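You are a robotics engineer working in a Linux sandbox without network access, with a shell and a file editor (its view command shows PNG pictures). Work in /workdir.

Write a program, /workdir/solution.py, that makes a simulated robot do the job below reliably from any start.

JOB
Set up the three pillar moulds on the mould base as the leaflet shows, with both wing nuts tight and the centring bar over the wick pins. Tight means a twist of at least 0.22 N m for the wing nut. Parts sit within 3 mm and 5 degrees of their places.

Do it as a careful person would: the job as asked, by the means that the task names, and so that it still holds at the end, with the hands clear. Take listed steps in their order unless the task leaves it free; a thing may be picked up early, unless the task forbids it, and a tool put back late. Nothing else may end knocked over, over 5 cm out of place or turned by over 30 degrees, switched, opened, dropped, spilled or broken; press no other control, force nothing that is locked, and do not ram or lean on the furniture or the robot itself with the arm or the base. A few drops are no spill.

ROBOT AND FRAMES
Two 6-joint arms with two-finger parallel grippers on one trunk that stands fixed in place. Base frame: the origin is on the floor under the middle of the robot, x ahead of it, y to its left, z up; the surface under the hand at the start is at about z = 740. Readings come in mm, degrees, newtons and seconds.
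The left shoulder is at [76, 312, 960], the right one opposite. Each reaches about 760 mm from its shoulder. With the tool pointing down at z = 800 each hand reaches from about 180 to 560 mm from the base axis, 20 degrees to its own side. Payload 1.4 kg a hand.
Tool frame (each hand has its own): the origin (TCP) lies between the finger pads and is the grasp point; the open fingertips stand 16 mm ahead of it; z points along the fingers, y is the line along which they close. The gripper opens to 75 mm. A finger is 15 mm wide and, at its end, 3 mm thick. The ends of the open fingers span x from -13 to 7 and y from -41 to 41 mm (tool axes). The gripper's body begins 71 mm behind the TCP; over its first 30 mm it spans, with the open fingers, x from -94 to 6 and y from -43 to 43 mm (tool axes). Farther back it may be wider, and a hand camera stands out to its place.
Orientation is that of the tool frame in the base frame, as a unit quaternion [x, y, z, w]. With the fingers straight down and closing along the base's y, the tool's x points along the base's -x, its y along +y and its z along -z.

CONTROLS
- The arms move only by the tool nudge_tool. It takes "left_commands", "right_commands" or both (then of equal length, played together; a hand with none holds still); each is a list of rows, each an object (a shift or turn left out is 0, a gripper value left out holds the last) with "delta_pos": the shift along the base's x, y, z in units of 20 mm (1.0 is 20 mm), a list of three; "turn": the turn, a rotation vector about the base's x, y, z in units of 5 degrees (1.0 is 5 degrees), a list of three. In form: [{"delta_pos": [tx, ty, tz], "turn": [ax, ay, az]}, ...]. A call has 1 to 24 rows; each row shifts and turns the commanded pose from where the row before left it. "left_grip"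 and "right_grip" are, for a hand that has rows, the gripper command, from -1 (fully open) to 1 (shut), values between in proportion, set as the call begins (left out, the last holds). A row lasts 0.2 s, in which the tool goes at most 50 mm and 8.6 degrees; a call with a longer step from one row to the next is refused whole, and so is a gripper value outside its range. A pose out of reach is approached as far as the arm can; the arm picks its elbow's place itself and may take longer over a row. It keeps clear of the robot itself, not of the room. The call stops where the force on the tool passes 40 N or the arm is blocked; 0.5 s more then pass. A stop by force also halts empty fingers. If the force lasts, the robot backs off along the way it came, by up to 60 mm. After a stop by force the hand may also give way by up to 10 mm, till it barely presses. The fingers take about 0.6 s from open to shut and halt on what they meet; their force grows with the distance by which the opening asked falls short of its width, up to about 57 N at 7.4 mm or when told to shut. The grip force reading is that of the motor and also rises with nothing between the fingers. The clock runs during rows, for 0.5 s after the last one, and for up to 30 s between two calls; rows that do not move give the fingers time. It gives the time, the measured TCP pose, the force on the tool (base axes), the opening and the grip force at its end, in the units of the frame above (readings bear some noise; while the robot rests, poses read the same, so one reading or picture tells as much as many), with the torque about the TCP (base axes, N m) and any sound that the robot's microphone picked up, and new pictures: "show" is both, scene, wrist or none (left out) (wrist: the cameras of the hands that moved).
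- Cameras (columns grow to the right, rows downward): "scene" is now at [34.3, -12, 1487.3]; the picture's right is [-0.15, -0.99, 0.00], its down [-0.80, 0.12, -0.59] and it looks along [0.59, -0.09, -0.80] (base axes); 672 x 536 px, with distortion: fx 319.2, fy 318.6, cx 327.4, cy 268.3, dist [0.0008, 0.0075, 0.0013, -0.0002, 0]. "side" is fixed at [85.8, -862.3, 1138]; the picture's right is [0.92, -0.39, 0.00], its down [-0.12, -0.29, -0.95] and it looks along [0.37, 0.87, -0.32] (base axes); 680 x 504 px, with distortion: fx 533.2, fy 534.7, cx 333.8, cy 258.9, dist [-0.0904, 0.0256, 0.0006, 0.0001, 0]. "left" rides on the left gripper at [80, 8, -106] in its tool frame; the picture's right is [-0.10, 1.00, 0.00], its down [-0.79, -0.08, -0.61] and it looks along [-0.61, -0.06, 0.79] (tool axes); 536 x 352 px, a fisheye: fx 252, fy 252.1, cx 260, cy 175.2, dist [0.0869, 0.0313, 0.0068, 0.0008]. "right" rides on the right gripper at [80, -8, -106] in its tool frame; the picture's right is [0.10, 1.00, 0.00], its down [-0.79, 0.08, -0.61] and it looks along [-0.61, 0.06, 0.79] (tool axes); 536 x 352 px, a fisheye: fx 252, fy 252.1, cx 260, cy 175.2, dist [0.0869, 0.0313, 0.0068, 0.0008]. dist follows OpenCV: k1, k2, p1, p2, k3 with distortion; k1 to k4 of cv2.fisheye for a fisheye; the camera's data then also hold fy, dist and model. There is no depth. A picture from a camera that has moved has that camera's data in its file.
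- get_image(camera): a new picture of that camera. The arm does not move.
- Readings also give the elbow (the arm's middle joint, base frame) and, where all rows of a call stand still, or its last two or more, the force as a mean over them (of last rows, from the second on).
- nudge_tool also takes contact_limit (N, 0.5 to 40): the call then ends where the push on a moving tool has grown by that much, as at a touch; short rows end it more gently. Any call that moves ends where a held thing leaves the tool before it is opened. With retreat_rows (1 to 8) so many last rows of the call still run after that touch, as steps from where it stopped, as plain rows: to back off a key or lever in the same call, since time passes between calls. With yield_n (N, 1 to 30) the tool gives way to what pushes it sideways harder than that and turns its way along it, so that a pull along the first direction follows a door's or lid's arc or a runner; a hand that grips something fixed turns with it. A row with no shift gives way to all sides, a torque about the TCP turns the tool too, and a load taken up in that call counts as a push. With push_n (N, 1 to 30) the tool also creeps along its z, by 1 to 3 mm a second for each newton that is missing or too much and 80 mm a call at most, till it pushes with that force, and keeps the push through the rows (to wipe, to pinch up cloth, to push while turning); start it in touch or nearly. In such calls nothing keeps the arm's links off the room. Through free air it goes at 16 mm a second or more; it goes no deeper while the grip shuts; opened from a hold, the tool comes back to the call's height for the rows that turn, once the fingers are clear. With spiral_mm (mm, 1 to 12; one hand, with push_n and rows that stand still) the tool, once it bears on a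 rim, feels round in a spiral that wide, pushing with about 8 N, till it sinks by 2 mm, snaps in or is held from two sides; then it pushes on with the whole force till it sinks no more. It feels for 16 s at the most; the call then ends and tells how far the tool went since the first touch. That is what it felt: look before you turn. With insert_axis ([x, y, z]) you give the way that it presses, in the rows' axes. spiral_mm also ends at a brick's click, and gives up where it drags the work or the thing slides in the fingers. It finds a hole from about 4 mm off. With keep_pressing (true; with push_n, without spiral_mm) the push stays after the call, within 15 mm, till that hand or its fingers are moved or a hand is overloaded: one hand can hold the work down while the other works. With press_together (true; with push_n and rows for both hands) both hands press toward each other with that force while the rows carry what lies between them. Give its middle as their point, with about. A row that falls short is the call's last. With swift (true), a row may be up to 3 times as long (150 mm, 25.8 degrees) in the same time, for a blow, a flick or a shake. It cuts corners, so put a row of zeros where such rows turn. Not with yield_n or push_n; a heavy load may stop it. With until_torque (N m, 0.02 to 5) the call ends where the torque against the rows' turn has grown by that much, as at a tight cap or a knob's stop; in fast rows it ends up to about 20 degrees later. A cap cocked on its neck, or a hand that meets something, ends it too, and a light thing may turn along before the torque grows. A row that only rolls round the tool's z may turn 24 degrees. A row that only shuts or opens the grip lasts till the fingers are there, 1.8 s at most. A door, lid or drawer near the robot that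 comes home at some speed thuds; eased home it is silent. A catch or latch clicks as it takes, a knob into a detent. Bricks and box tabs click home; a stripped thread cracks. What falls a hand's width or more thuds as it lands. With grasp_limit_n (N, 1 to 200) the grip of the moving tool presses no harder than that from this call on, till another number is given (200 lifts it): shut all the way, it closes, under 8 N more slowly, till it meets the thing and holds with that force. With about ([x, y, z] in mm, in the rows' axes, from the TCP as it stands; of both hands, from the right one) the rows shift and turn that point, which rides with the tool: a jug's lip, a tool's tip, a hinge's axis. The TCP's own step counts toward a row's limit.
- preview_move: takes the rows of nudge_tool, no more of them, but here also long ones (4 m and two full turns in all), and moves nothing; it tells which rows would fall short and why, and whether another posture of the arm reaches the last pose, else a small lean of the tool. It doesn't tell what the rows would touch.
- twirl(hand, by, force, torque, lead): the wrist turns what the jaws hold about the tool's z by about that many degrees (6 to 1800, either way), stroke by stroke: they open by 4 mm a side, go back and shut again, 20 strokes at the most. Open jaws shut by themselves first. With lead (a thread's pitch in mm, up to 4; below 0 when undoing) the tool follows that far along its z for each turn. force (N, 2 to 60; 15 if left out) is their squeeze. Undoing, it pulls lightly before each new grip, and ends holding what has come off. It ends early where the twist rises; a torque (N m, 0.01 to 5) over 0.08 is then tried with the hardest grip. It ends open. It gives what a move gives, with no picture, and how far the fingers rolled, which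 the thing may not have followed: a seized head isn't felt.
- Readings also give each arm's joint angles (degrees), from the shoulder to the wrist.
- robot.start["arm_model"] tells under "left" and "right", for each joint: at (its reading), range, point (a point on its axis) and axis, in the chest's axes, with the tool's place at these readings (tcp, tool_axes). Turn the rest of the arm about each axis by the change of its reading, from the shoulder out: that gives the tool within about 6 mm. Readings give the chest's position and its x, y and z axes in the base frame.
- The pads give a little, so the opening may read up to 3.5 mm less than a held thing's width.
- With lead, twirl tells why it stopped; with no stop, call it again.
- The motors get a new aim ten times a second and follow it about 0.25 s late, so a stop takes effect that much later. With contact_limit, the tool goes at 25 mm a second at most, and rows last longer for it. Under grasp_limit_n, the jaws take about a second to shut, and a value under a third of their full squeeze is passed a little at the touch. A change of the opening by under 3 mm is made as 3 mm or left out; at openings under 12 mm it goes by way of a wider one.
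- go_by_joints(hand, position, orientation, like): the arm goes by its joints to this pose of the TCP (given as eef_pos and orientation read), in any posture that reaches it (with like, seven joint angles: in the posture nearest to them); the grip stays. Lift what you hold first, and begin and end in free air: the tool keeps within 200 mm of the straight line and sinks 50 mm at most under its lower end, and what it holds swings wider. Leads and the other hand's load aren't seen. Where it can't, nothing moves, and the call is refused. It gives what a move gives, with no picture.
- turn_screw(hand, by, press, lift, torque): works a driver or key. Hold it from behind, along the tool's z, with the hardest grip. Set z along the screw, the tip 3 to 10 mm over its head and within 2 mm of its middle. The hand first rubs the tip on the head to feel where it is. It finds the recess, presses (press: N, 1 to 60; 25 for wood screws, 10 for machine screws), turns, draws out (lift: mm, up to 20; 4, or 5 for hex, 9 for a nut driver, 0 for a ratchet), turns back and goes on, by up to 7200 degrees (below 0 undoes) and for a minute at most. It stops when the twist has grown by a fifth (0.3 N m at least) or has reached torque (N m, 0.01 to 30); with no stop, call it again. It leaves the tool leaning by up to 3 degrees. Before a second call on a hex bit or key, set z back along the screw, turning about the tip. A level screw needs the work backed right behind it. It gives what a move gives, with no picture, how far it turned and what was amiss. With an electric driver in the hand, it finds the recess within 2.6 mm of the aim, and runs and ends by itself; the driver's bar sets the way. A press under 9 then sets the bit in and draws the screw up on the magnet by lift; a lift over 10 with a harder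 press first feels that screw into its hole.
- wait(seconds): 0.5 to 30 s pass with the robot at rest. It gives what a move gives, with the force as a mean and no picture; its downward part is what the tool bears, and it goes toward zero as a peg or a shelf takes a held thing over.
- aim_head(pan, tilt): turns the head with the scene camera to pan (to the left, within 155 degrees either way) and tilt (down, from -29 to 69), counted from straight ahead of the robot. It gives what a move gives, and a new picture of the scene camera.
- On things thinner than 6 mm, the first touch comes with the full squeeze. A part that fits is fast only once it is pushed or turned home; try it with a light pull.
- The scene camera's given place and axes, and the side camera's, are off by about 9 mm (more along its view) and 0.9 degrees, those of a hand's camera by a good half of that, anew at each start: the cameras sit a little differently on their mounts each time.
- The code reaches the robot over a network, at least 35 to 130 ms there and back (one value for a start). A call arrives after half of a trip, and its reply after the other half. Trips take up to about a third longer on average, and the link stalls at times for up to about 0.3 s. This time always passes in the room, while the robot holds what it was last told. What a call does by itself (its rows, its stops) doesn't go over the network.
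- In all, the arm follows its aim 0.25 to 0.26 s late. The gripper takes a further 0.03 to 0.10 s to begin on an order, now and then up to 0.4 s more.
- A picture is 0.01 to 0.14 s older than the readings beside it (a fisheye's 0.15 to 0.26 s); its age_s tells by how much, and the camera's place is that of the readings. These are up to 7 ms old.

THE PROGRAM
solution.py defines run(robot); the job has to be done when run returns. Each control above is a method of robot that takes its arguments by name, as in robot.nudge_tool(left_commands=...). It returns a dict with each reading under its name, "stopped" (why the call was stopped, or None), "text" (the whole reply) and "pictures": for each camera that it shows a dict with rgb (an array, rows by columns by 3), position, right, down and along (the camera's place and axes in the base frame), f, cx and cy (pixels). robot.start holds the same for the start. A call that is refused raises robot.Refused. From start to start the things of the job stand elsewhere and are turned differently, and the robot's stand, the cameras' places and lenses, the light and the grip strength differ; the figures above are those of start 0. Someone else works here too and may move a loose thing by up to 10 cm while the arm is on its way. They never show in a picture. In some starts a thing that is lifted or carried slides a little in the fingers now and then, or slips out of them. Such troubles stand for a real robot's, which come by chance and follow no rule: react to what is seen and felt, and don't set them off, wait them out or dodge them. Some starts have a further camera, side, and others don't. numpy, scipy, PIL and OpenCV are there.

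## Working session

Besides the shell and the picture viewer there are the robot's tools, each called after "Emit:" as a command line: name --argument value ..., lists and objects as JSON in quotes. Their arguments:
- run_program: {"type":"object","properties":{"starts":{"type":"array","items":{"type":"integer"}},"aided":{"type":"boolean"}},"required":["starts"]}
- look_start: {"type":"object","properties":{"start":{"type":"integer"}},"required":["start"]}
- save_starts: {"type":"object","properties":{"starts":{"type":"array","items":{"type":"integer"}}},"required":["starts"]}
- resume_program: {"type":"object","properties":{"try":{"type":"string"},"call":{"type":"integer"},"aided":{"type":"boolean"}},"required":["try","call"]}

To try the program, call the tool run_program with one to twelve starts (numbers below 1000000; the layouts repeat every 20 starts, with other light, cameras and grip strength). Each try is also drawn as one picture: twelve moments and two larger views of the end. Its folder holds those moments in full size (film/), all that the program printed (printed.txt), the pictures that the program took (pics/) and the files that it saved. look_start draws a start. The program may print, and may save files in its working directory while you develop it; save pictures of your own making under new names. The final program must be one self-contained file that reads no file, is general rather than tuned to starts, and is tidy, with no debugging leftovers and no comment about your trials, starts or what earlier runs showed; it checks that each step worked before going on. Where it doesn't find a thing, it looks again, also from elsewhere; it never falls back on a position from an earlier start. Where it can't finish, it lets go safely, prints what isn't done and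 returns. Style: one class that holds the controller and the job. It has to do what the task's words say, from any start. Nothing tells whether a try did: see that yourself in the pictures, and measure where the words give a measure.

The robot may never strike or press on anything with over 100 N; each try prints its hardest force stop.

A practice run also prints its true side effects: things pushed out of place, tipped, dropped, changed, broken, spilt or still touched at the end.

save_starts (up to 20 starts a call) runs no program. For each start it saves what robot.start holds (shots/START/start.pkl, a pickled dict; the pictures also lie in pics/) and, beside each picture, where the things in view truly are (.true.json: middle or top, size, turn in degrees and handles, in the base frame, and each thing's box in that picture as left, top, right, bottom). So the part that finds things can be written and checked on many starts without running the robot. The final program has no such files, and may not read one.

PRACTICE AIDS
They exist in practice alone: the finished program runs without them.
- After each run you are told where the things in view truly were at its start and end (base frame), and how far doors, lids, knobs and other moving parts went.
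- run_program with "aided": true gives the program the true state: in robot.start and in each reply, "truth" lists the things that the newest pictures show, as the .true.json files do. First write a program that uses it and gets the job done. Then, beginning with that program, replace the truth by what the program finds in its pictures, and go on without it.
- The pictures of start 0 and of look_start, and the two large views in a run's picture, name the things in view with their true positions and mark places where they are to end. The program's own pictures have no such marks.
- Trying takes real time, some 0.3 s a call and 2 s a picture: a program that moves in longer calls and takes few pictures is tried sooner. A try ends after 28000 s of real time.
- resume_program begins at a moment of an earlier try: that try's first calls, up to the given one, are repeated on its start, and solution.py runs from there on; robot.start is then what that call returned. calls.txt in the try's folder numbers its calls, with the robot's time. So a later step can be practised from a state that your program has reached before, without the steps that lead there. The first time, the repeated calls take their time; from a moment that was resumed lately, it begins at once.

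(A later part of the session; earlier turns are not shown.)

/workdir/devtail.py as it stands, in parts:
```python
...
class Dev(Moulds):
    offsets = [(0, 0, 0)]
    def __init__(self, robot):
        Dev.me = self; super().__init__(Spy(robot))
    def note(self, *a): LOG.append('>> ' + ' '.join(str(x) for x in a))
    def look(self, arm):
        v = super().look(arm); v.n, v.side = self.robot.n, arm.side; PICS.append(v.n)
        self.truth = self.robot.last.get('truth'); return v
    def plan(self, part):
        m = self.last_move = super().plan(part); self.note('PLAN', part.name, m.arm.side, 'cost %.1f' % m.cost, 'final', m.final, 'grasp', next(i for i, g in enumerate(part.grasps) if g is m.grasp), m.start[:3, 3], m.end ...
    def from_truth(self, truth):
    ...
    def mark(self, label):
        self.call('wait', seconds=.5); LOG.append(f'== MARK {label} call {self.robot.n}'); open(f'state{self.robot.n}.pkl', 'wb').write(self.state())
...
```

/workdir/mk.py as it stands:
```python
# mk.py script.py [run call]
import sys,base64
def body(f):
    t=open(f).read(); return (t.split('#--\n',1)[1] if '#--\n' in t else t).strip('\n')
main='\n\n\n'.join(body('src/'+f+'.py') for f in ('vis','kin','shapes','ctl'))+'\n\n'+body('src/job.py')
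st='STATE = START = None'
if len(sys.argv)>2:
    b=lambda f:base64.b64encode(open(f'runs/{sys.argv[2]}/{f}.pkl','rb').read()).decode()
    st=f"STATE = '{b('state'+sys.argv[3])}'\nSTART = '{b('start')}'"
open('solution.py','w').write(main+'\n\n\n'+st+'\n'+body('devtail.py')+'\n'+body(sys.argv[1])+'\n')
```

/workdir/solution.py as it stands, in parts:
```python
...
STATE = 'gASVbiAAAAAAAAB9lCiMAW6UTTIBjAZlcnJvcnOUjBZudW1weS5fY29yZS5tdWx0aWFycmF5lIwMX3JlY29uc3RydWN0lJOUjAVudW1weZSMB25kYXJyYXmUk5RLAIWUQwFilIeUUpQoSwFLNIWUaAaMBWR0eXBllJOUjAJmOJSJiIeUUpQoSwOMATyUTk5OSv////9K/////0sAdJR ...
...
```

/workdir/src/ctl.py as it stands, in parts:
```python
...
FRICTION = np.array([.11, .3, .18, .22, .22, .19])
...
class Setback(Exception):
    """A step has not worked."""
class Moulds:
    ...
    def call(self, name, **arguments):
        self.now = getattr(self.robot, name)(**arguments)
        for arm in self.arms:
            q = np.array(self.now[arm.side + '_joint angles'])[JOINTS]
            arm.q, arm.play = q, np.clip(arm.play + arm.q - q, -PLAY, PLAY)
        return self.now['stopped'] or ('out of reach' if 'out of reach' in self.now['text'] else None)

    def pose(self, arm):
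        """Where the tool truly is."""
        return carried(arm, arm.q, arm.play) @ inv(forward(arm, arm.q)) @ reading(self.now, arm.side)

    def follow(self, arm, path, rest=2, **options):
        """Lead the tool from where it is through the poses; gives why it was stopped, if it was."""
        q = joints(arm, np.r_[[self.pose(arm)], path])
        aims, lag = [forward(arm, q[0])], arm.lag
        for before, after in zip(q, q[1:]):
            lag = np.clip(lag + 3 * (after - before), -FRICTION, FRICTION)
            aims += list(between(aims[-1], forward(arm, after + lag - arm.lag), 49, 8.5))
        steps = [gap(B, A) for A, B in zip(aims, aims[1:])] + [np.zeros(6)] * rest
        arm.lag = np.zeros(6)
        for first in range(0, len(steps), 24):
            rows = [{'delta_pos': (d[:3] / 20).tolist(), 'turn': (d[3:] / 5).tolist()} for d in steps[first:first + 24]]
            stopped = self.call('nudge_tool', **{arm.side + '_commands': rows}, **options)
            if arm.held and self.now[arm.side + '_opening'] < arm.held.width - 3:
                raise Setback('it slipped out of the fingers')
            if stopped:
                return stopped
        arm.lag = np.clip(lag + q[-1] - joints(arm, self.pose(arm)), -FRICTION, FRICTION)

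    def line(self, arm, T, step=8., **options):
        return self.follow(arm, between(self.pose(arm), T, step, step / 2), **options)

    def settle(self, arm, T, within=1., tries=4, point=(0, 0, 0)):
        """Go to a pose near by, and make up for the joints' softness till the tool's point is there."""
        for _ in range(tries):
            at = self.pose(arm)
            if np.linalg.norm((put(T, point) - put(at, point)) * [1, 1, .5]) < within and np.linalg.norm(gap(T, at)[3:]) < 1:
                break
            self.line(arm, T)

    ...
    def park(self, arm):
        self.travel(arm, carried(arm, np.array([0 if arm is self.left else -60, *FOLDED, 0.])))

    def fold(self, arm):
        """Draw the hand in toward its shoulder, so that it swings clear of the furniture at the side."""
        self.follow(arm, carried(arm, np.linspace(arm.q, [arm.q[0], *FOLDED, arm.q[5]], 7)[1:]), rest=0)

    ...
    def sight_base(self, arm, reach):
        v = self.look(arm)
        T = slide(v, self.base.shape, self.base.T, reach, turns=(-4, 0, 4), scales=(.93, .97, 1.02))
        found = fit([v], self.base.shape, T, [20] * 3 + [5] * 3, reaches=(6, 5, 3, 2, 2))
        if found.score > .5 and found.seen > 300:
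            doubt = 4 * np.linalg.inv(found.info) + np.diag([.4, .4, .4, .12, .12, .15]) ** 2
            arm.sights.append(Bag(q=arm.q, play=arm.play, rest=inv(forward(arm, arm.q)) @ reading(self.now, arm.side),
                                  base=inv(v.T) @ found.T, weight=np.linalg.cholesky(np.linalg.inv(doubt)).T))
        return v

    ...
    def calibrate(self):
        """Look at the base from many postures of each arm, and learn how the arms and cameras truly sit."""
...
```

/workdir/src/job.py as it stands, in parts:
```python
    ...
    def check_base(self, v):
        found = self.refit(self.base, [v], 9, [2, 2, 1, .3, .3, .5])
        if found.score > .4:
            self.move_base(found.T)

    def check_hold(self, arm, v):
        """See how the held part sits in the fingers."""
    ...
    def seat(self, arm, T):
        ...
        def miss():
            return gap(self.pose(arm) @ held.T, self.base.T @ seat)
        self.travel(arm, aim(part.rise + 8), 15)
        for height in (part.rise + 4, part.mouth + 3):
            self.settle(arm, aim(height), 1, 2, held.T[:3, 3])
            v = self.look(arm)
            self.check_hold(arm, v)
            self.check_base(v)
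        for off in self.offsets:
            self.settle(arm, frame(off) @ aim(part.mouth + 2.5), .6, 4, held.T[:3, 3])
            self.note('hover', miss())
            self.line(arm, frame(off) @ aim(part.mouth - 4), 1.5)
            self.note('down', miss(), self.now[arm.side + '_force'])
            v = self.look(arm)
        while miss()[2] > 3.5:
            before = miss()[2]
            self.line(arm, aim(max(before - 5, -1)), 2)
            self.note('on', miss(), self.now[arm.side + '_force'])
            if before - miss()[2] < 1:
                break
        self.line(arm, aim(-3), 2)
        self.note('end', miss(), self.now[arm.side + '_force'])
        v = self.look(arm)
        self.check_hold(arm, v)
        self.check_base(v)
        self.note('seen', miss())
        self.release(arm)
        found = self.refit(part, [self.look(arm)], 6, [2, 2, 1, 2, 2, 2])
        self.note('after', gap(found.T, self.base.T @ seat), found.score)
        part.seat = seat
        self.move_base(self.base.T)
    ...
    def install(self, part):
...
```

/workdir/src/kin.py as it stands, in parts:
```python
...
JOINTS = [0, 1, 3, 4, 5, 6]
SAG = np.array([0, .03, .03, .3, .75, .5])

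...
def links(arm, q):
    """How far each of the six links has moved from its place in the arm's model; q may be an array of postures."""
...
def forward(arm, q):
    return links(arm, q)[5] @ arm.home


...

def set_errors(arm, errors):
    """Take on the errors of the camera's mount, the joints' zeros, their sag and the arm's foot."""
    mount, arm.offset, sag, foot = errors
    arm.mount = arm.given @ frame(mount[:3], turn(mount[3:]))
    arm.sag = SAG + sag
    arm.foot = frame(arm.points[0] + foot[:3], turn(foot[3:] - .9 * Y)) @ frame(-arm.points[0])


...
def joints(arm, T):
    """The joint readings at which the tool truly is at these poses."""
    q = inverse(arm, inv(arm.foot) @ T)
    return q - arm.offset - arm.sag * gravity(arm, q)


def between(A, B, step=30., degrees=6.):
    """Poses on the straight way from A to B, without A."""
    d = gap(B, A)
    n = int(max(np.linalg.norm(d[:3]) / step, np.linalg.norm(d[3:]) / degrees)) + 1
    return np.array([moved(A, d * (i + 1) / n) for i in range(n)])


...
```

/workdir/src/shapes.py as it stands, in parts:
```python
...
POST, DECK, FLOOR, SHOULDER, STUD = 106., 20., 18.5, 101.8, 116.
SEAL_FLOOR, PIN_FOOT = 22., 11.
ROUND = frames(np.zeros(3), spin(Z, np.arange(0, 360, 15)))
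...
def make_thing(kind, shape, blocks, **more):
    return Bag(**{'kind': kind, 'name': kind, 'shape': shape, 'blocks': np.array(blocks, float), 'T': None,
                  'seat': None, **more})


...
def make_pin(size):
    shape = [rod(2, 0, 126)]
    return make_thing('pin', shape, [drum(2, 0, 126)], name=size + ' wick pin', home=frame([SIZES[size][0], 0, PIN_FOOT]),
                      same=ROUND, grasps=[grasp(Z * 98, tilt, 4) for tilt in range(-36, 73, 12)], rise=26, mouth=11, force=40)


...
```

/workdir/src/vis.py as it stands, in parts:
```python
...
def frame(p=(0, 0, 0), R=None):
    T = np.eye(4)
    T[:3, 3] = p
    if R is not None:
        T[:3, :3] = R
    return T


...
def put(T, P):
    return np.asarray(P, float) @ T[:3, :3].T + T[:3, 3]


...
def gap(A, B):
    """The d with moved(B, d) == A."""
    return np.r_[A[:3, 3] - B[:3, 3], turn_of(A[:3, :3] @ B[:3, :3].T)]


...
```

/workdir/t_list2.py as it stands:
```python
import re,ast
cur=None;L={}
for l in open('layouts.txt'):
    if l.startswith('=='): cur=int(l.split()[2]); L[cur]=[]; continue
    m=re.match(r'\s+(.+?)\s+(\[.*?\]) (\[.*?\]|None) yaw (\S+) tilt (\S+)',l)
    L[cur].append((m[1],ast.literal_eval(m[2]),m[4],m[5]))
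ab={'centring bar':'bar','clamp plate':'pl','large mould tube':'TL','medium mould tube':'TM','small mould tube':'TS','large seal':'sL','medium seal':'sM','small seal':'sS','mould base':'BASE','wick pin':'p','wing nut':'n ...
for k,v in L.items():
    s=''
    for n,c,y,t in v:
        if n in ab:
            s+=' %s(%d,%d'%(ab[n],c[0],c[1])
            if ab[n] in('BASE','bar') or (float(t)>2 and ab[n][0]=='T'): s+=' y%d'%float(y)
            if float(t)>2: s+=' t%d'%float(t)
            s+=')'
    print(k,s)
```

```bash
cd /workdir && python t_list2.py; cat runs/018_start1/printed.txt; cat dev.py pv.py
```

```text
0  bar(410,-443 y-1) pl(410,-371) TL(408,257) sL(328,187) TM(470,360 y-179 t90) sM(301,93 t22) BASE(400,-120 y-178) TS(396,46 y-2 t90) sS(549,208 t19) p(501,135) p(501,274) p(502,204) n(423,-222 t92) n(521,-255 t116)
1  bar(390,-549 y-169) pl(410,-421) TL(474,181) sL(311,246) TM(381,174) sM(338,63) BASE(382,-100 y148) TS(485,94) sS(303,169 t19) p(530,248) p(534,178) p(537,109) n(311,-320 t116) n(401,-361 t116)
2  bar(463,-561 y87 t4) pl(463,-415) TL(528,168) sL(417,268) TM(526,252) sM(486,59) BASE(405,-63 y175) TS(410,168) sS(604,41 t20) p(562,82) p(571,151) p(579,220) n(405,-272 t80) n(538,-348 t116)
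3  bar(516,-635 y30) pl(510,-471) TL(571,123) sL(387,195) TM(553,270 y-3 t90) sM(478,5) BASE(484,-177 y148) TS(481,79) sS(423,101) p(607,179) p(612,109) p(616,40) n(396,-319 t116) n(456,-396 t116)
4  bar(357,-512 y20 t13) pl(410,-421) TL(405,136) sL(351,247) TM(453,256) sM(274,54 t14) BASE(435,-111 y39) TS(324,-6 y0 t90) sS(289,154) p(503,228) p(506,158) p(508,89) n(313,-278 t87) n(402,-328 t116)
5  bar(419,-509 y-107 t4) pl(410,-371) TL(290,210) sL(353,329 t12) TM(462,263) sM(407,88 t21) BASE(396,-34 y171) TS(582,165 y180 t53) sS(269,131 t16) p(503,129) p(506,199) p(507,269) n(393,-303 t116) n(558,-260)
6  bar(480,-490 y34 t6) pl(494,-367) TL(560,218) sL(388,251) TM(514,302) sM(456,126) BASE(517,-85 y100) TS(532,152) sS(383,153 t18) p(599,289) p(609,220) p(617,151) n(367,-249 t137) n(377,-303 t116)
7  bar(404,-539 y94 t5) pl(360,-421) TL(367,195) sL(281,152) TM(376,334 y176 t90) sM(498,91 t17) BASE(376,-114 y-149) TS(279,-17 y-180 t90) sS(497,216 t21) p(451,85) p(451,154) p(451,224) n(287,-341 t116) n(406,-290 t116)
8  bar(271,-585 y-167) pl(360,-471) TL(363,126) sL(300,201) TM(307,48) sM(230,33 t20) BASE(353,-206 y178) TS(393,194) sS(502,138 t18) p(452,185) p(453,115) p(454,46) n(296,-332 t74) n(396,-360 t116)
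9  bar(420,-662 y105 t7) pl(460,-521) TL(459,57) sL(367,164) TM(483,161) sM(355,-60 t20) BASE(441,-280 y-178) TS(578,214 y-7 t90) sS(323,9 t21) p(551,-15) p(552,54) p(552,124) n(319,-454 t135) n(367,-390 t137)
10  bar(448,-604 y153) pl(510,-471) TL(698,77 y87 t90) sL(368,105 t13) TM(466,272 y-177 t90) sM(366,184 t14) BASE(478,-157 y-70) TS(480,94) sS(447,160) p(601,35) p(601,104) p(601,174) n(493,-350 t116) n(614,-534 t116)
11  bar(366,-447 y-178 t8) pl(460,-371) TL(477,162) sL(370,275) TM(447,45 y-177 t90) sM(342,80 t14) BASE(427,-111 y159) TS(647,216 y-88 t90) sS(605,146 t15) p(550,135) p(552,204) p(552,274) n(404,-253 t116) n(555,-282 t116)
12  bar(420,-614 y-161) pl(460,-471) TL(474,103) sL(364,193) TM(665,138 y103 t90) sM(331,67) BASE(482,-173 y16) TS(414,108) sS(448,230 t16) p(548,30) p(553,99) p(557,169) n(372,-347 t116) n(604,-365 t95)
13  bar(309,-486 y28 t7) pl(360,-371) TL(359,156) sL(238,299) TM(399,291) sM(244,215) BASE(326,-75 y59) TS(551,276 y93 t90) sS(311,320) p(450,307) p(454,238) p(457,168) n(259,-278 t116) n(429,-224 t138)
14  bar(364,-527 y-143 t7) pl(410,-421) TL(408,157) sL(334,258) TM(601,177 y94 t90) sM(276,79 t20) BASE(395,-113 y-30) TS(464,62) sS(289,155) p(501,85) p(501,154) p(501,224) n(356,-306 t116) n(493,-313 t116)
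15  bar(496,-546 y115 t5) pl(460,-421) TL(414,81) sL(386,257) TM(457,258) sM(319,37 t15) BASE(455,-118 y-29) TS(591,332 y166 t90) sS(596,97 t23) p(551,85) p(551,154) p(551,224) n(383,-347 t116) n(540,-337 t116)
16  bar(346,-445 y25) pl(410,-321) TL(605,313 y85 t90) sL(305,370 t17) TM(407,193) sM(276,147 t20) BASE(351,-32 y103) TS(458,410 y-177 t90) sS(276,212 t25) p(501,185) p(501,254) p(501,324) n(483,-175 t119) n(491,-243 t116)
17  bar(415,-473 y-131) pl(460,-321) TL(351,84 y-9 t90) sL(387,314) TM(465,272) sM(605,178 t16) BASE(481,-36 y20) TS(503,196) sS(387,225) p(551,316) p(553,247) p(555,177) n(353,-214 t116) n(407,-190 t95)
18  bar(382,-444 y-126 t5) pl(410,-321) TL(353,157) sL(424,287) TM(419,428 y-172 t90) sM(273,322 t14) BASE(412,-57 y168) TS(449,191) sS(319,255) p(509,343) p(518,273) p(527,205) n(442,-174 t91) n(522,-253 t116)
19  bar(351,-372 y43 t7) pl(405,-267) TL(278,433 y54 t12) sL(452,402) TM(588,331 y-96 t90) sM(420,251) BASE(441,77 y8) TS(590,264 y-89 t90) sS(434,323) p(500,235) p(502,304) p(502,374) n(335,-142 t116) n(491,-201 t116)
[ 0.3 -0.2 -0.1] [-1.5, -0.1, 2.9] [381.0, -102.0, 823.0] 1
[ 0.2 -0.2 -0.2] [0.2, -0.6, 3.5] [381.0, -102.0, 823.0] 1
[ 0.  -0.4 -0.3] [0.9, 0.6, 5.6] [381.0, -102.0, 823.0] 1
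[ 0.  -0.3 -0.4] [0.1, 0.0, 6.6] [381.0, -102.0, 823.0] 1
[-0.3 -0.4 -0.7] [-0.1, 0.2, 8.4] [381.0, -102.0, 823.0] 2
[-0.5  0.1 -0.8] [-0.8, -0.1, 9.6] [381.0, -102.0, 823.0] 2
[-0.5  0.1 -1. ] [0.9, 0.4, 11.0] [381.0, -102.0, 823.0] 2
[-0.   0.4 -4.7] [-0.4, -0.5, 10.3] [381.0, -102.0, 819.0] 1
[-0.   0.4 -5.2] [-0.9, -0.5, 10.4] [381.0, -101.0, 819.0] 1
[([433.0, -132.0, 819.0], 0), ([381.0, -101.0, 819.0], 1), ([331.0, -69.0, 824.0], 0)]
[ 0.  -0.  -0.1] [-0.3, -1.1, 1.2] [331.0, -69.0, 824.0] 0
[ 0.  -0.4 -0.5] [-1.6, 0.4, 3.2] [331.0, -69.0, 824.0] 0
[-0.2 -0.  -0.7] [-0.9, 0.4, 4.4] [331.0, -69.0, 824.0] 0
[ 0.5  0.2 -1.3] [-1.4, -0.2, 5.6] [331.0, -69.0, 823.0] 0
[ 0.4  0.6 -1.6] [-0.1, 0.3, 8.3] [331.0, -69.0, 823.0] 0
[ 0.6  1.2 -4.2] [-0.2, -1.0, 7.7] [332.0, -68.0, 820.0] 0
[ 0.4  1.1 -4.7] [-1.2, -1.0, 9.1] [331.0, -68.0, 820.0] 0
[  0.2   0.8 -11.3] [-0.3, -0.8, 6.7] [331.0, -69.0, 813.0] 0
[  0.4   0.6 -14.6] [-0.5, -0.7, 6.1] [331.0, -69.0, 810.0] 0
[([433.0, -132.0, 819.0], 0), ([381.0, -101.0, 819.0], 1), ([331.0, -69.0, 810.0], 0)]
calls 361 real 143
import sys; sys.path.insert(0,'/workdir/src')
from vis import *
import pickle
def log(run): return pickle.load(open(f'runs/{run}/log.pkl','rb'))
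def pics(run):
    L=log(run); out=[]
    for e in L:
        if e[0]=='get_image':
            v=make_view(e[2]['pictures'][e[1]['camera']]); v.name=e[1]['camera']; v.read=e[3]; v.truth=e[2].get('truth'); out.append(v)
    return L[0][2],out
def grid(ims,cols,out='v/a.png'):
    h=max(i.shape[0] for i in ims);w=max(i.shape[1] for i in ims)
    W=np.zeros((h*((len(ims)+cols-1)//cols),w*cols,3),np.uint8)
    for k,i in enumerate(ims): W[(k//cols)*h:(k//cols)*h+i.shape[0],(k%cols)*w:(k%cols)*w+i.shape[1]]=i
    cv2.imwrite(out,W[...,::-1])
def draw(v,items,s=1,crop=None,text='',flip=None,size=None):
    """items: (shape,T,others)"""
    os_=[outline(v,*it) for it in items]
    x0,y0,x1,y1=0,0,*v.size
    if crop is not None:
        uv=np.concatenate([o.uv for o in os_]) if crop is True else None
        if crop is True and len(uv):
            c=(uv.min(0)+uv.max(0))/2; h=max(np.ptp(uv,axis=0))/2+12
        elif crop is True: c,h=v.c,100
        else: c,h=np.array(crop[:2]),crop[2]
        x0,y0,x1,y1=c[0]-h,c[1]-h,c[0]+h,c[1]+h; s=(size or 320)/(2*h)
    M=np.array([[s,0,-x0*s],[0,s,-y0*s]],float)
    im=cv2.warpAffine(v.rgb,M,(int(round((x1-x0)*s)),int(round((y1-y0)*s))),flags=cv2.INTER_CUBIC)
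    cols=[(0,255,0),(255,255,0),(0,255,255),(255,0,255)]
    for k,o in enumerate(os_):
        for u in ((o.uv-[x0,y0])*s).round().astype(int):
            if 0<=u[1]<im.shape[0] and 0<=u[0]<im.shape[1]: im[u[1]:u[1]+1+(s>2),u[0]:u[0]+1+(s>2)]=cols[k%4]
    if v.fish if flip is None else flip: im=im[::-1,::-1].copy()
    cv2.putText(im,text,(3,14),0,.45,(255,255,0),1)
    return im
from scipy.spatial import cKDTree
def tune(fn,par,groups,spread,its=4,reach=3,others=None,ps=2.0,quiet=False):
    """groups: list of [views,T]; tunes par (dict) and poses"""
    keys=list(par)
    for it in range(its):
        S=fn(**par); dS=[]
        for k in keys:
            S2=fn(**{**par,k:par[k]+1e-3}); dS.append([(cKDTree(np.c_[s.edges[:,:3],abs(s.edges[:,3:6])]),s.edges[:,:3]) for s in S2])
        H=np.eye(len(keys))/ps**2; g=np.zeros(len(keys)); sc=[]
        for gi,G in enumerate(groups):
            ot=others[gi] if others else ()
            f=fit(G[0],S,G[1],spread,others=ot,reaches=(reach,2)); G[1]=T=f.T; sc.append(f.score)
            As=[];rs=[];ws=[]
            for v in G[0]:
                o=outline(v,S,T,ot)
                if len(o.P)<6: continue
                off,w=match(v,o,reach if it<its-1 else 2)
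                cols=[((pixel(v,put(moved(T,d),o.P))-o.uv)*o.normal).sum(1)*20 for d in np.eye(6)/20]
                for D in dS:
                    P2=o.P.copy()
                    for i in np.unique(o.part):
                        m=o.part==i; dist,j=D[i][0].query(np.c_[o.P[m],abs(o.tangent[m])]); P2[m]=np.where(dist[:,None]<.02,D[i][1][j],o.P[m])
                    cols.append(((pixel(v,put(T,P2))-o.uv)*o.normal).sum(1)*1e3)
                As.append(np.array(cols).T); rs.append(-off); ws.append(w*o.span/(1+(off/(1.5 if it<its-2 else .7))**2))
            if not As: continue
            A=np.concatenate(As);r=np.concatenate(rs);w=np.concatenate(ws)
            M=A.T@(A*w[:,None]); b=A.T@(w*r); M[:6,:6]+=np.diag(1/np.array(spread,float)**2)
            K=np.linalg.solve(M[:6,:6],M[:6,6:]); H+=M[6:,6:]-M[6:,:6]@K; g+=b[6:]-K.T@b[:6]
        d=-np.linalg.solve(H,g)
        par={k:par[k]+x for k,x in zip(keys,d)}
        if not quiet or it==its-1: print('%.3f'%np.mean(sc),{k:round(float(x),2) for k,x in par.items()})
    return par
# pv.py run cols zoom cx cy half files...  : montage of wrist pictures (flipped), cropped
import sys,glob; from dev import *
run=sys.argv[1]; cols=int(sys.argv[2]); z=float(sys.argv[3]); cx,cy,h=map(int,sys.argv[4:7])
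fs=sorted(f for f in glob.glob(f'runs/{run}/pics/*.png') if not f.split('/')[-1].startswith('000') and 'scene' not in f)
ims=[]
for i in sys.argv[7:]:
    im=cv2.imread(fs[int(i)])[...,::-1][max(0,cy-h):cy+h,max(0,cx-h):cx+h]; im=cv2.resize(im,None,fx=z,fy=z,interpolation=cv2.INTER_CUBIC)[::-1,::-1].copy(); cv2.putText(im,i,(3,14),0,.5,(255,255,0),1); ims.append(im)
grid(ims,cols)
```

```bash
cd /workdir && grep -E "^>>|MARK" runs/017_start1/log.txt | cut -c1-150 | head -70
```

```text
>> PLAN large wick pin left cost 3.3 final True grasp 4 [538.9 108.5 750.7] [330.8 -69.4 751. ]
>> hover [ 3.   0.4 12.5  0.1  0.2  0. ]
>> down [ 3.5  0.5  9.3  0.  -0.1  0.1] [0.3, -0.4, 0.6]
>> hover [-1.9  0.4 15.   0.1 -0.2  0. ]
>> down [-0.9 -3.  10.9 -0.4 -0.2 -0.1] [-0.4, -0.2, 0.1]
>> hover [-0.1  2.  14.3 -0.1 -0.   0.1]
>> down [ 1.   2.6  7.5 -0.1 -0.3  0.2] [2.6, -2.8, 0.5]
>> hover [-1.9 -1.3 11.8  0.2  0.3 -0.1]
>> down [ 0.4 -1.9  8.8  0.  -0.1 -0.1] [0.6, 0.2, 0.4]
>> hover [ 0.8  0.1 13.9  0.1 -0.   0. ]
>> down [ 2.3 -1.6  7.8 -0.5 -0.1  0.1] [1.0, -1.0, 0.5]
>> hover [-1.1 -0.4 14.  -0.2 -0.1 -0. ]
>> down [-1.2 -0.2  8.9 -0.2 -0.3 -0. ] [0.7, -0.4, -0.3]
>> hover [-0.   0.5 13.5 -0.1 -0.   0.1]
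>> down [ 0.5  2.2  7.   0.   0.1 -0.5] [-1.2, 2.1, -0.1]
>> hover [-0.2 -1.9 12.2 -0.1 -0.   0.1]
>> down [-0.3 -1.3  5.5  0.   0.  -0.2] [-1.1, 2.4, 0.4]
>> hover [-0.3  0.2 13.7 -0.1 -0.   0. ]
>> down [ 1.6 -0.4  8.8 -0.4 -0.4  0.1] [1.1, -0.4, -0.3]
>> on [ 1.1 -0.5  5.5 -0.2 -0.1 -0.1] [-1.5, 2.0, 1.5]
>> on [ 0.5 -0.6  4.9  0.1 -0.1 -0.2] [-2.1, 2.3, 3.0]
>> end [ 0.3 -0.9  4.5 -0.3 -0.3  0.1] [0.4, -0.1, 6.0]
>> seen [ 1.9 -3.3  5.6 -1.4 -0.9  0. ]
>> after [ 2.7 -3.6  5.4 -1.3 -0.9  0.1] 0.6989387426104134
== MARK medium wick pin call 239
>> PLAN medium wick pin left cost 3.8 final True grasp 2 [535.  179.8 750.3] [ 380.6 -101.7  750.6]
>> hover [-0.1 -0.  12.4  0.1 -0.  -0.2]
>> down [ 1.7 -2.8 10.7 -0.5 -0.5  0.1] [0.6, -1.4, 0.7]
>> on [ 1.2 -2.1  9.2 -0.4 -0.3  0. ] [-6.5, 4.8, -0.1]
>> on [ 1.3 -2.3  8.5 -0.4 -0.3  0. ] [0.4, -1.9, 2.6]
>> end [-0.2 -2.9  5.6 -0.6 -0.   0. ] [0.7, -1.4, 5.5]
>> seen [ 1.  -0.6  6.3  0.2 -0.6 -0. ]
>> after [ 1.1 -0.4  6.3 -0.3  0.1 -0.1] 0.6284739051142235
== MARK small wick pin call 273
>> PLAN small wick pin left cost 6.3 final True grasp 1 [532.  250.  750.4] [ 431.9 -133.1  750.9]
>> hover [-0.4  0.9 10.8  0.1  0.1  0. ]
>> down [ 1.  -0.4  9.5 -0.2 -0.1  0.1] [0.1, -0.2, 0.4]
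>> on [ 0.3  0.3  3.2 -0.1 -0.1  0.1] [1.3, -1.7, -0.1]
>> end [ 0.3 -0.4  2.6 -0.2 -0.1  0.1] [-1.1, 1.5, 1.4]
>> seen [ 0.4 -0.1  2.9 -0.3 -0.1  0.2]
>> after [ 0.3 -0.2  2.8 -0.8  0.9  0.2] 0.5127424924722035
== MARK large tube call 306
>> PLAN large tube left cost 2.5 final True grasp 6 [471.7 182.1 750.8] [330.1 -70.1 762.4]
>> hover [ 0.2  0.8 10.6  0.2 -0.1  0.2]
>> down [ 0.1  1.   5.6  0.1 -0.2  0.2] [1.1, -0.9, 0.6]
>> on [ 0.5  1.   0.6  0.  -0.2  0.2] [-1.0, 0.0, 2.2]
>> end [ 0.4  0.9  0.4  0.1  0.2 -0. ] [-2.2, 2.2, 1.5]
>> seen [-0.5  1.7  0.8  0.4  0.4 -0.2]
>> after [-0.   2.5  0.9  0.5 -0.1 -0.1] 0.7492037914082943
```

```bash
cd /workdir && python - <<'E'
import re
s=open('src/shapes.py').read().replace('SEAL_FLOOR, PIN_FOOT = 22., 11.','SEAL_FLOOR, PIN_FOOT = 22.5, 6.').replace("rise=26, mouth=11, force=40","rise=31, mouth=16.5, force=40")
open('src/shapes.py','w').write(s)
s=open('src/kin.py').read()
s=s.replace('''def set_errors(''','''def strain(arm, q, point, force):
    """How far the joints' aims must lie beyond the joints for the arm to push on a point with a force."""
    L = links(arm, q)
    levers = point - np.einsum('nij,nj->ni', L[:, :3], np.c_[arm.points, np.ones(6)])
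    return (np.cross(levers, force) * np.einsum('nij,nj->ni', L[:, :3, :3], arm.axes)).sum(1) / STIFFNESS


def set_errors(''').replace("SAG = np","STIFFNESS = np.radians([80, 80, 80, 10, 10, 10]) * 1000\nSAG = np")
open('src/kin.py','w').write(s)
s=open('src/ctl.py').read()
a=s.index('    def follow('); b=s.index('    def line(')
s=s[:a]+'''    def steer(self, arm, postures, rest=2, **options):
        """Move the arm's aim as from the first posture through the others; gives why it was stopped, if it was."""
        aims = [forward(arm, postures[0])]
        for q in postures[1:]:
            aims += list(between(aims[-1], forward(arm, q), 49, 8.5))
        steps = [gap(B, A) for A, B in zip(aims, aims[1:])] + [np.zeros(6)] * rest
        for first in range(0, len(steps), 24):
            rows = [{'delta_pos': (d[:3] / 20).tolist(), 'turn': (d[3:] / 5).tolist()} for d in steps[first:first + 24]]
            stopped = self.call('nudge_tool', **{arm.side + '_commands': rows}, **options)
            if arm.held and self.now[arm.side + '_opening'] < arm.held.width - 3:
                raise Setback('it slipped out of the fingers')
            if stopped:
                return stopped

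    def follow(self, arm, path, rest=2, **options):
        """Lead the tool from where it is through the poses, allowing for the lag that friction gives each joint."""
        q = joints(arm, np.r_[[self.pose(arm)], path])
        lags, arm.lag = [arm.lag], np.zeros(6)
        for step in np.diff(q, axis=0):
            lags.append(np.clip(lags[-1] + 3 * step, -FRICTION, FRICTION))
        stopped = self.steer(arm, q + lags - lags[0], rest, **options)
        if not stopped:
            arm.lag = np.clip(lags[-1] + q[-1] - joints(arm, self.pose(arm)), -FRICTION, FRICTION)
        return stopped

    def press(self, arm, T, point, force, step=3.):
        """Push a point of the tool down the vertical through pose T with a growing force, then take the load off."""
        start = aim = joints(arm, self.pose(arm))
        drift = -arm.lag
        for push in [*np.arange(step, force, step), force, force]:
            at = self.pose(arm)
            q = joints(arm, frame(Z * (put(at, point) - put(T, point))[2]) @ T)
            drift = drift + .6 * (q - joints(arm, at))
            wanted = q + drift + strain(arm, q, put(at, point), -push * Z)
            stopped, aim = self.steer(arm, np.linspace(aim, wanted, 3), 1), wanted
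            self.note('press', push, gap(self.pose(arm) @ frame(point), T @ frame(point)), self.now[arm.side + '_force'])
            if stopped:
                return
        self.steer(arm, np.linspace(aim, joints(arm, self.pose(arm)), 6))
        arm.lag = np.zeros(6)

'''+s[b:]
s=s.replace("start = aim = joints","aim = joints")
open('src/ctl.py','w').write(s)
s=open('src/job.py').read()
a=s.index('        for off in self.offsets:'); b=s.index("        v = self.look(arm)\n        self.check_hold(arm, v)\n        self.check_base(v)\n        self.note('seen'")
s=s[:a]+'''        for off in self.offsets:
            self.settle(arm, frame(off) @ aim(part.mouth + 2.5), .6, 4, held.T[:3, 3])
            self.note('hover', miss())
            while miss()[2] > 0:
                before = miss()[2]
                self.line(arm, frame(off) @ aim(before - 4), 2)
                self.note('on', miss(), self.now[arm.side + '_force'])
                if before - miss()[2] < 1:
                    break
            self.press(arm, aim(0), held.T[:3, 3], part.push)
            self.note('end', miss(), self.now[arm.side + '_force'])
            if miss()[2] < part.mouth / 2 + 1:
                break
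            self.look(arm)
'''+s[b:]
open('src/job.py','w').write(s)
s=open('src/shapes.py').read().replace("'seat': None, **more","'seat': None, 'push': 4, **more").replace("mouth=16.5, force=40","mouth=16.5, force=40, push=26")
open('src/shapes.py','w').write(s)
s=open('devtail.py').read().replace("offsets = [(0, 0, 0)]","offsets = [(0, 0, 0)] * 3")
open('devtail.py','w').write(s)
E
cat > s1.py <<'E'
def script(m):
    if not STATE:
        m.fold(m.left)
        for a in m.arms: m.park(a)
        m.call('aim_head', pan=-8, tilt=58); m.from_truth(m.now['truth'])
        m.calibrate(); m.note(m.errors[:4], '\n', m.errors[4:].reshape(2, 24))
    for p in m.seals + m.pins + m.tubes:
        if p.seat is None:
            m.mark(p.name); m.install(p)
    m.mark('tubes in')
E
python mk.py s1.py && python fake.py 1 && python mk.py s1.py 014_start1 158
```

```text
limit [ 44. 131.  15.  37.  67.  81.]
limit [ 44. 131.  21.  23.  66.  80.]
limit [ 44. 131.  21.  23.  66.  80.]
limit [ 43. 127.  18.  33.  67.  97.]
limit [ 43. 127.  22.  30.  66.  98.]
limit [ 43. 127.  22.  30.  66.  98.]
limit [ 42. 113.  19.  40.  69. 113.]
calls 402 real 31
```

Emit:
resume_program --try "014_start1" --call 158 --aided true

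```text
start 1: the program ran to its end; ended at 754 s after 284 calls; force stops 0; side effects: none; picture: runs/019_start1/film.png
truly, at the start (base frame, mm): mould base middle [382.0, -100.0, 798.0], turned 148.0 degrees; small seal middle [303.0, 169.0, 753.0], turned 103.0 degrees; wick pin middle [530.0, 248.0, 814.0], turned -87.0 degrees; small mould tube middle [485.0, 94.0, 789.0], turned -42.0 degrees; medium seal middle [338.0, 63.0, 755.0], turned 87.0 degrees; wick pin middle [534.0, 178.0, 814.0], turned -87.0 degrees; medium mould tube middle [381.0, 174.0, 789.0], turned 97.0 degrees; large seal middle [311.0, 246.0, 755.0], turned 29.0 degrees; wick pin middle [537.0, 109.0, 814.0], turned -87.0 degrees; large mould tube middle [474.0, 181.0, 789.0], turned 33.0 degrees; clamp plate middle [410.0, -421.0, 761.0], turned 0.0 degrees; centring bar middle [390.0, -549.0, 746.0], turned -169.0 degrees; wing nut middle [311.0, -320.0, 755.0], turned 90.0 degrees; wing nut middle [401.0, -361.0, 755.0], turned -157.0 degrees; black bag middle [140.0, 766.0, 949.0], its own corners [[8.0, 570.0, 948.0], [271.0, 570.0, 951.0], [271.0, 970.0, 948.0], [8.0, 970.0, 948.0]], 100% lying open; clamp board middle [410.0, -395.0, 749.0], turned -90.0 degrees
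truly, at the end (base frame, mm): mould base middle [382.0, -100.0, 798.0], turned 148.0 degrees; small seal middle [433.0, -132.0, 766.0], turned 82.0 degrees; wick pin middle [432.0, -135.0, 808.0], turned -111.0 degrees; small mould tube middle [433.0, -132.0, 803.0], turned -83.0 degrees; medium seal middle [381.0, -100.0, 765.0], turned 120.0 degrees; wick pin middle [348.0, -147.0, 762.0], turned 160.0 degrees; medium mould tube middle [454.0, -18.0, 761.0], turned 92.0 degrees; large seal middle [330.0, -69.0, 766.0], turned 43.0 degrees; wick pin middle [329.0, -70.0, 808.0], turned 86.0 degrees; large mould tube middle [330.0, -69.0, 803.0], turned 9.0 degrees; clamp plate middle [410.0, -421.0, 761.0], turned 0.0 degrees; centring bar middle [390.0, -549.0, 746.0], turned -169.0 degrees; wing nut middle [311.0, -320.0, 755.0], turned 90.0 degrees; wing nut middle [401.0, -361.0, 755.0], turned -157.0 degrees; clamp board middle [410.0, -395.0, 749.0], turned -90.0 degrees; mould leaflet middle [729.0, -193.0, 873.0], turned -82.0 degrees
calls 442 real 572
```

```bash
cd /workdir && grep -E "^>>|MARK" runs/019_start1/log.txt | cut -c1-110 | head -90
```

```text
== MARK large wick pin call 159
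>> PLAN large wick pin left cost 4.6 final True grasp 2 [538.5 108.7 749.7] [330.8 -69.4 746. ]
>> hover [-1.3  1.  17.5  0.1  0.1 -0. ]
>> on [-0.9  1.7 12.3  0.2  0.2 -0. ] [-1.9, 2.1, -0.2]
>> on [-0.5  0.6 10.1  0.1  0.1  0.2] [-0.8, -0.6, 1.9]
>> on [-0.3  0.3  9.9  0.   0.1  0.2] [1.2, 0.5, 3.3]
>> press 3.0 [ 0.4  0.7  9.4 -0.1 -0.  -0.1] [1.4, -1.0, 5.5]
>> press 6.0 [ 0.9  1.6  5.2  0.2 -0.2 -0.1] [-1.8, 1.5, 5.6]
>> press 9.0 [ 1.5  2.6 -6.4  0.7 -0.   0. ] [1.7, -1.5, 8.2]
>> press 12.0 [ 0.9  1.6 -7.6  0.3 -0.3 -0.1] [3.2, -0.9, 15.9]
>> press 15.0 [ 0.7  1.5 -8.   0.2 -0.2  0. ] [-0.4, 1.3, 17.3]
>> press 18.0 [ 0.1  1.6 -8.8  0.3 -0.   0.2] [1.0, -0.8, 19.3]
>> press 21.0 [ -0.6   1.1 -10.6   0.5   0.1  -0.1] [-1.0, 1.4, 22.4]
>> press 24.0 [ -2.2   1.8 -18.    0.4   0.2  -0.1] [-1.6, 0.3, 23.0]
>> press 26 [ -2.5   2.8 -30.2   0.5   0.3  -0.2] [-0.4, 0.7, 24.5]
>> press 26 [ -2.4   2.9 -40.9   0.7   0.5  -0.1] [0.6, 0.9, 23.4]
>> end [ -2.1  -2.  -36.3  -0.3   0.5  -0.2] [-0.6, 3.2, 4.2]
>> seen [ -1.1  -1.4 -36.1  -0.2   0.1  -0.3]
>> after [ -0.9  -1.8 -36.1  -0.4  -0.1  -0.4] 0.5912909381827193
== MARK medium wick pin call 204
>> PLAN medium wick pin left cost 4.5 final True grasp 2 [537.1 179.3 749.8] [ 379.8 -101.7  745.8]
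>> hover [ 0.3 -0.8 20.4  0.  -0.2 -0.1]
>> on [ 1.2 -2.3 18.4 -0.3 -0.3 -0.1] [0.8, 0.0, -0.3]
>> on [-0.1 -0.4 12.7 -0.1 -0.1  0.1] [2.0, -1.4, 1.8]
>> on [-0.5 -0.5 12.4 -0.3 -0.1 -0. ] [0.0, 1.1, 0.2]
>> press 3.0 [-0.2 -0.1 11.7  0.1 -0.  -0. ] [-1.7, 1.4, 2.3]
>> press 6.0 [ 0.3  0.6 10.8  0.3 -0.  -0.1] [1.8, -2.3, 8.3]
>> press 9.0 [ 0.8  1.6 10.4  0.4 -0.1  0. ] [1.6, -2.0, 10.0]
>> press 12.0 [0.4 2.2 9.6 0.4 0.1 0.1] [-0.3, -0.1, 13.0]
>> press 15.0 [-0.5  2.7  8.6  0.6 -0.  -0. ] [-2.6, 3.1, 14.5]
>> press 18.0 [ 0.2  2.1  8.1  0.5 -0.2 -0. ] [0.1, 0.1, 20.1]
>> press 21.0 [-1.5  2.6  5.8  0.5  0.2  0.1] [-0.2, 0.0, 21.5]
>> press 24.0 [-2.5  1.3  3.7  0.2  0.5  0.1] [-2.5, 0.2, 24.0]
>> press 26 [-6.  -4.  -0.7 -0.3  0.9 -0.4] [-2.2, -0.8, 25.4]
>> press 26 [-11.1 -11.5  -4.7  -1.3   1.1  -1.2] [-4.2, -3.6, 24.8]
>> end [-13.8 -22.7   0.9  -3.4   1.4  -1.7] [-0.8, -1.2, 2.7]
>> seen [-16.1 -25.2   0.6  -3.3   1.3  -2. ]
>> after [-17.8 -23.8   0.6  -3.6   1.5  -2. ] 0.364161690600765
== MARK small wick pin call 250
>> PLAN small wick pin left cost 6.6 final True grasp 1 [531.7 250.2 750.3] [ 434.6 -129.9  746.8]
>> hover [-1.3 -1.1 17.4 -0.1  0.1 -0.1]
>> on [-0.3  0.  14.6 -0.   0.   0.1] [-0.1, -1.1, -0.5]
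>> on [ 0.3 -0.8 11.2 -0.3 -0.   0. ] [3.0, -1.9, 1.4]
>> on [ 0.6 -0.9 10.8 -0.4 -0.3 -0. ] [1.5, -1.5, 2.5]
>> press 3.0 [ 0.9 -0.3 10.3  0.1  0.   0.1] [3.8, -3.8, 5.5]
>> press 6.0 [ 0.6  0.5  8.6  0.4  0.  -0. ] [1.3, -0.8, 7.9]
>> press 9.0 [-0.7  3.9 -3.1  1.1  0.3  0.1] [0.0, -0.9, 5.8]
>> press 12.0 [ 1.   4.  -8.1  0.7 -0.4  0.2] [2.5, -1.3, 13.3]
>> press 15.0 [ 0.1  2.9 -9.4  0.6 -0.1  0. ] [0.1, 0.0, 17.4]
>> press 18.0 [ -0.2   3.6 -10.6   0.7   0.1   0.1] [-1.1, 0.9, 19.6]
>> press 21.0 [ -2.7   3.5 -13.5   0.5   0.5  -0. ] [-1.1, 1.7, 22.1]
>> press 24.0 [ -4.4   2.2 -16.8   0.3   1.1  -0. ] [-3.1, 2.4, 26.7]
>> press 26 [ -4.5   1.5 -20.8   0.1   0.8  -0.2] [0.7, -0.1, 28.8]
>> press 26 [ -4.4   1.5 -21.2   0.2   1.   -0.2] [-4.0, 4.4, 29.7]
>> end [-2.2 -6.6 -6.2 -1.8  0.7 -0.5] [-4.4, 3.2, 3.6]
>> seen [-1.  -7.4 -4.8 -2.1  0.7 -0.3]
>> after [-0.9 -7.4 -4.8 -1.7  0.9 -0.3] 0.5591168797499465
== MARK large tube call 294
>> PLAN large tube left cost 2.3 final True grasp 6 [472.8 182.7 751. ] [329.2 -69.5 762.3]
>> hover [ 0.  -0.3 12.2  0.1 -0.1 -0.2]
>> on [ 0.3 -1.5  8.3 -0.2  0.1 -0.1] [-0.4, 2.1, 0.0]
>> on [ 0.2 -1.6  8.  -0.3  0.1  0.1] [0.4, -0.9, 2.8]
>> press 3.0 [-0.5  2.4  0.9  0.3  0.2  0.2] [1.7, -1.7, 1.7]
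>> press 4 [-0.5  2.5 -1.2  0.3  0.2  0.2] [-0.9, -0.6, 6.2]
>> press 4 [-0.7  2.1 -1.3  0.3  0.1  0.2] [-0.6, 2.4, 4.3]
>> end [-0.5  1.6 -0.8  0.2  0.   0.1] [0.0, -0.3, 3.3]
>> seen [-0.8  2.  -0.4  0.2  0.2  0.3]
>> after [-0.6  2.3 -0.  -0.  -0.1  0.4] 0.6953684097868341
== MARK medium tube call 329
>> PLAN medium tube right cost 3.5 final True grasp 6 [379.7 176.1 750.1] [ 380.7 -100.9  762.7]
>> hover [-0.2  0.3 11.6  0.   0.2  0.1]
>> on [ 2.2  1.6  9.   0.4 -0.3 -0.3] [0.6, 0.4, 1.5]
>> on [ 4.3  2.8  8.1  0.8 -0.8 -0.4] [-0.1, 1.0, 2.3]
>> press 3.0 [ 3.3  3.   7.7  0.6 -0.6  0.1] [1.1, -0.7, 2.2]
>> press 4 [ 3.4  2.5  7.4  0.5 -0.5  0.2] [0.4, 0.9, 3.7]
>> press 4 [ 3.   2.3  7.4  0.2 -0.5  0. ] [0.3, -0.2, 2.7]
>> end [ 4.4  2.9  7.8  0.3 -0.5  0.1] [-1.3, 0.4, 2.0]
>> hover [-4.  -3.5 10.5 -0.6  0.6  0.2]
>> on [-0.4 -3.   8.8 -0.6 -0.1 -0.1] [-1.1, -2.1, 2.8]
>> on [ 5.2 -0.7  6.9 -0.4 -1.  -0.2] [-0.5, 0.0, 1.6]
>> on [ 5.5  5.1  6.1  1.  -1.  -0.1] [0.3, -0.4, 2.3]
>> press 3.0 [ 3.2  4.5  4.9  0.8 -0.5  0. ] [0.8, -1.1, 7.3]
>> press 4 [ 3.4  4.3  5.2  0.8 -0.5  0. ] [0.4, 0.8, 6.6]
>> press 4 [ 3.9  3.4  5.3  0.7 -0.5 -0.1] [1.8, 0.3, 4.7]
>> end [ 4.4  5.   5.3  0.9 -0.6  0. ] [-0.1, -1.1, 5.3]
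>> seen [-0.3  3.2  4.8  0.   3.1 -0.3]
>> after [ 2.1  7.   6.3 -1.1  4.6 -0.3] 0.2454460847259023
== MARK small tube call 380
>> PLAN small tube right cost 3.6 final True grasp 7 [481.3  94.8 750. ] [ 431.5 -131.6  761.9]
>> hover [-1.6 -0.3 11.8 -0.1  0.2  0. ]
```

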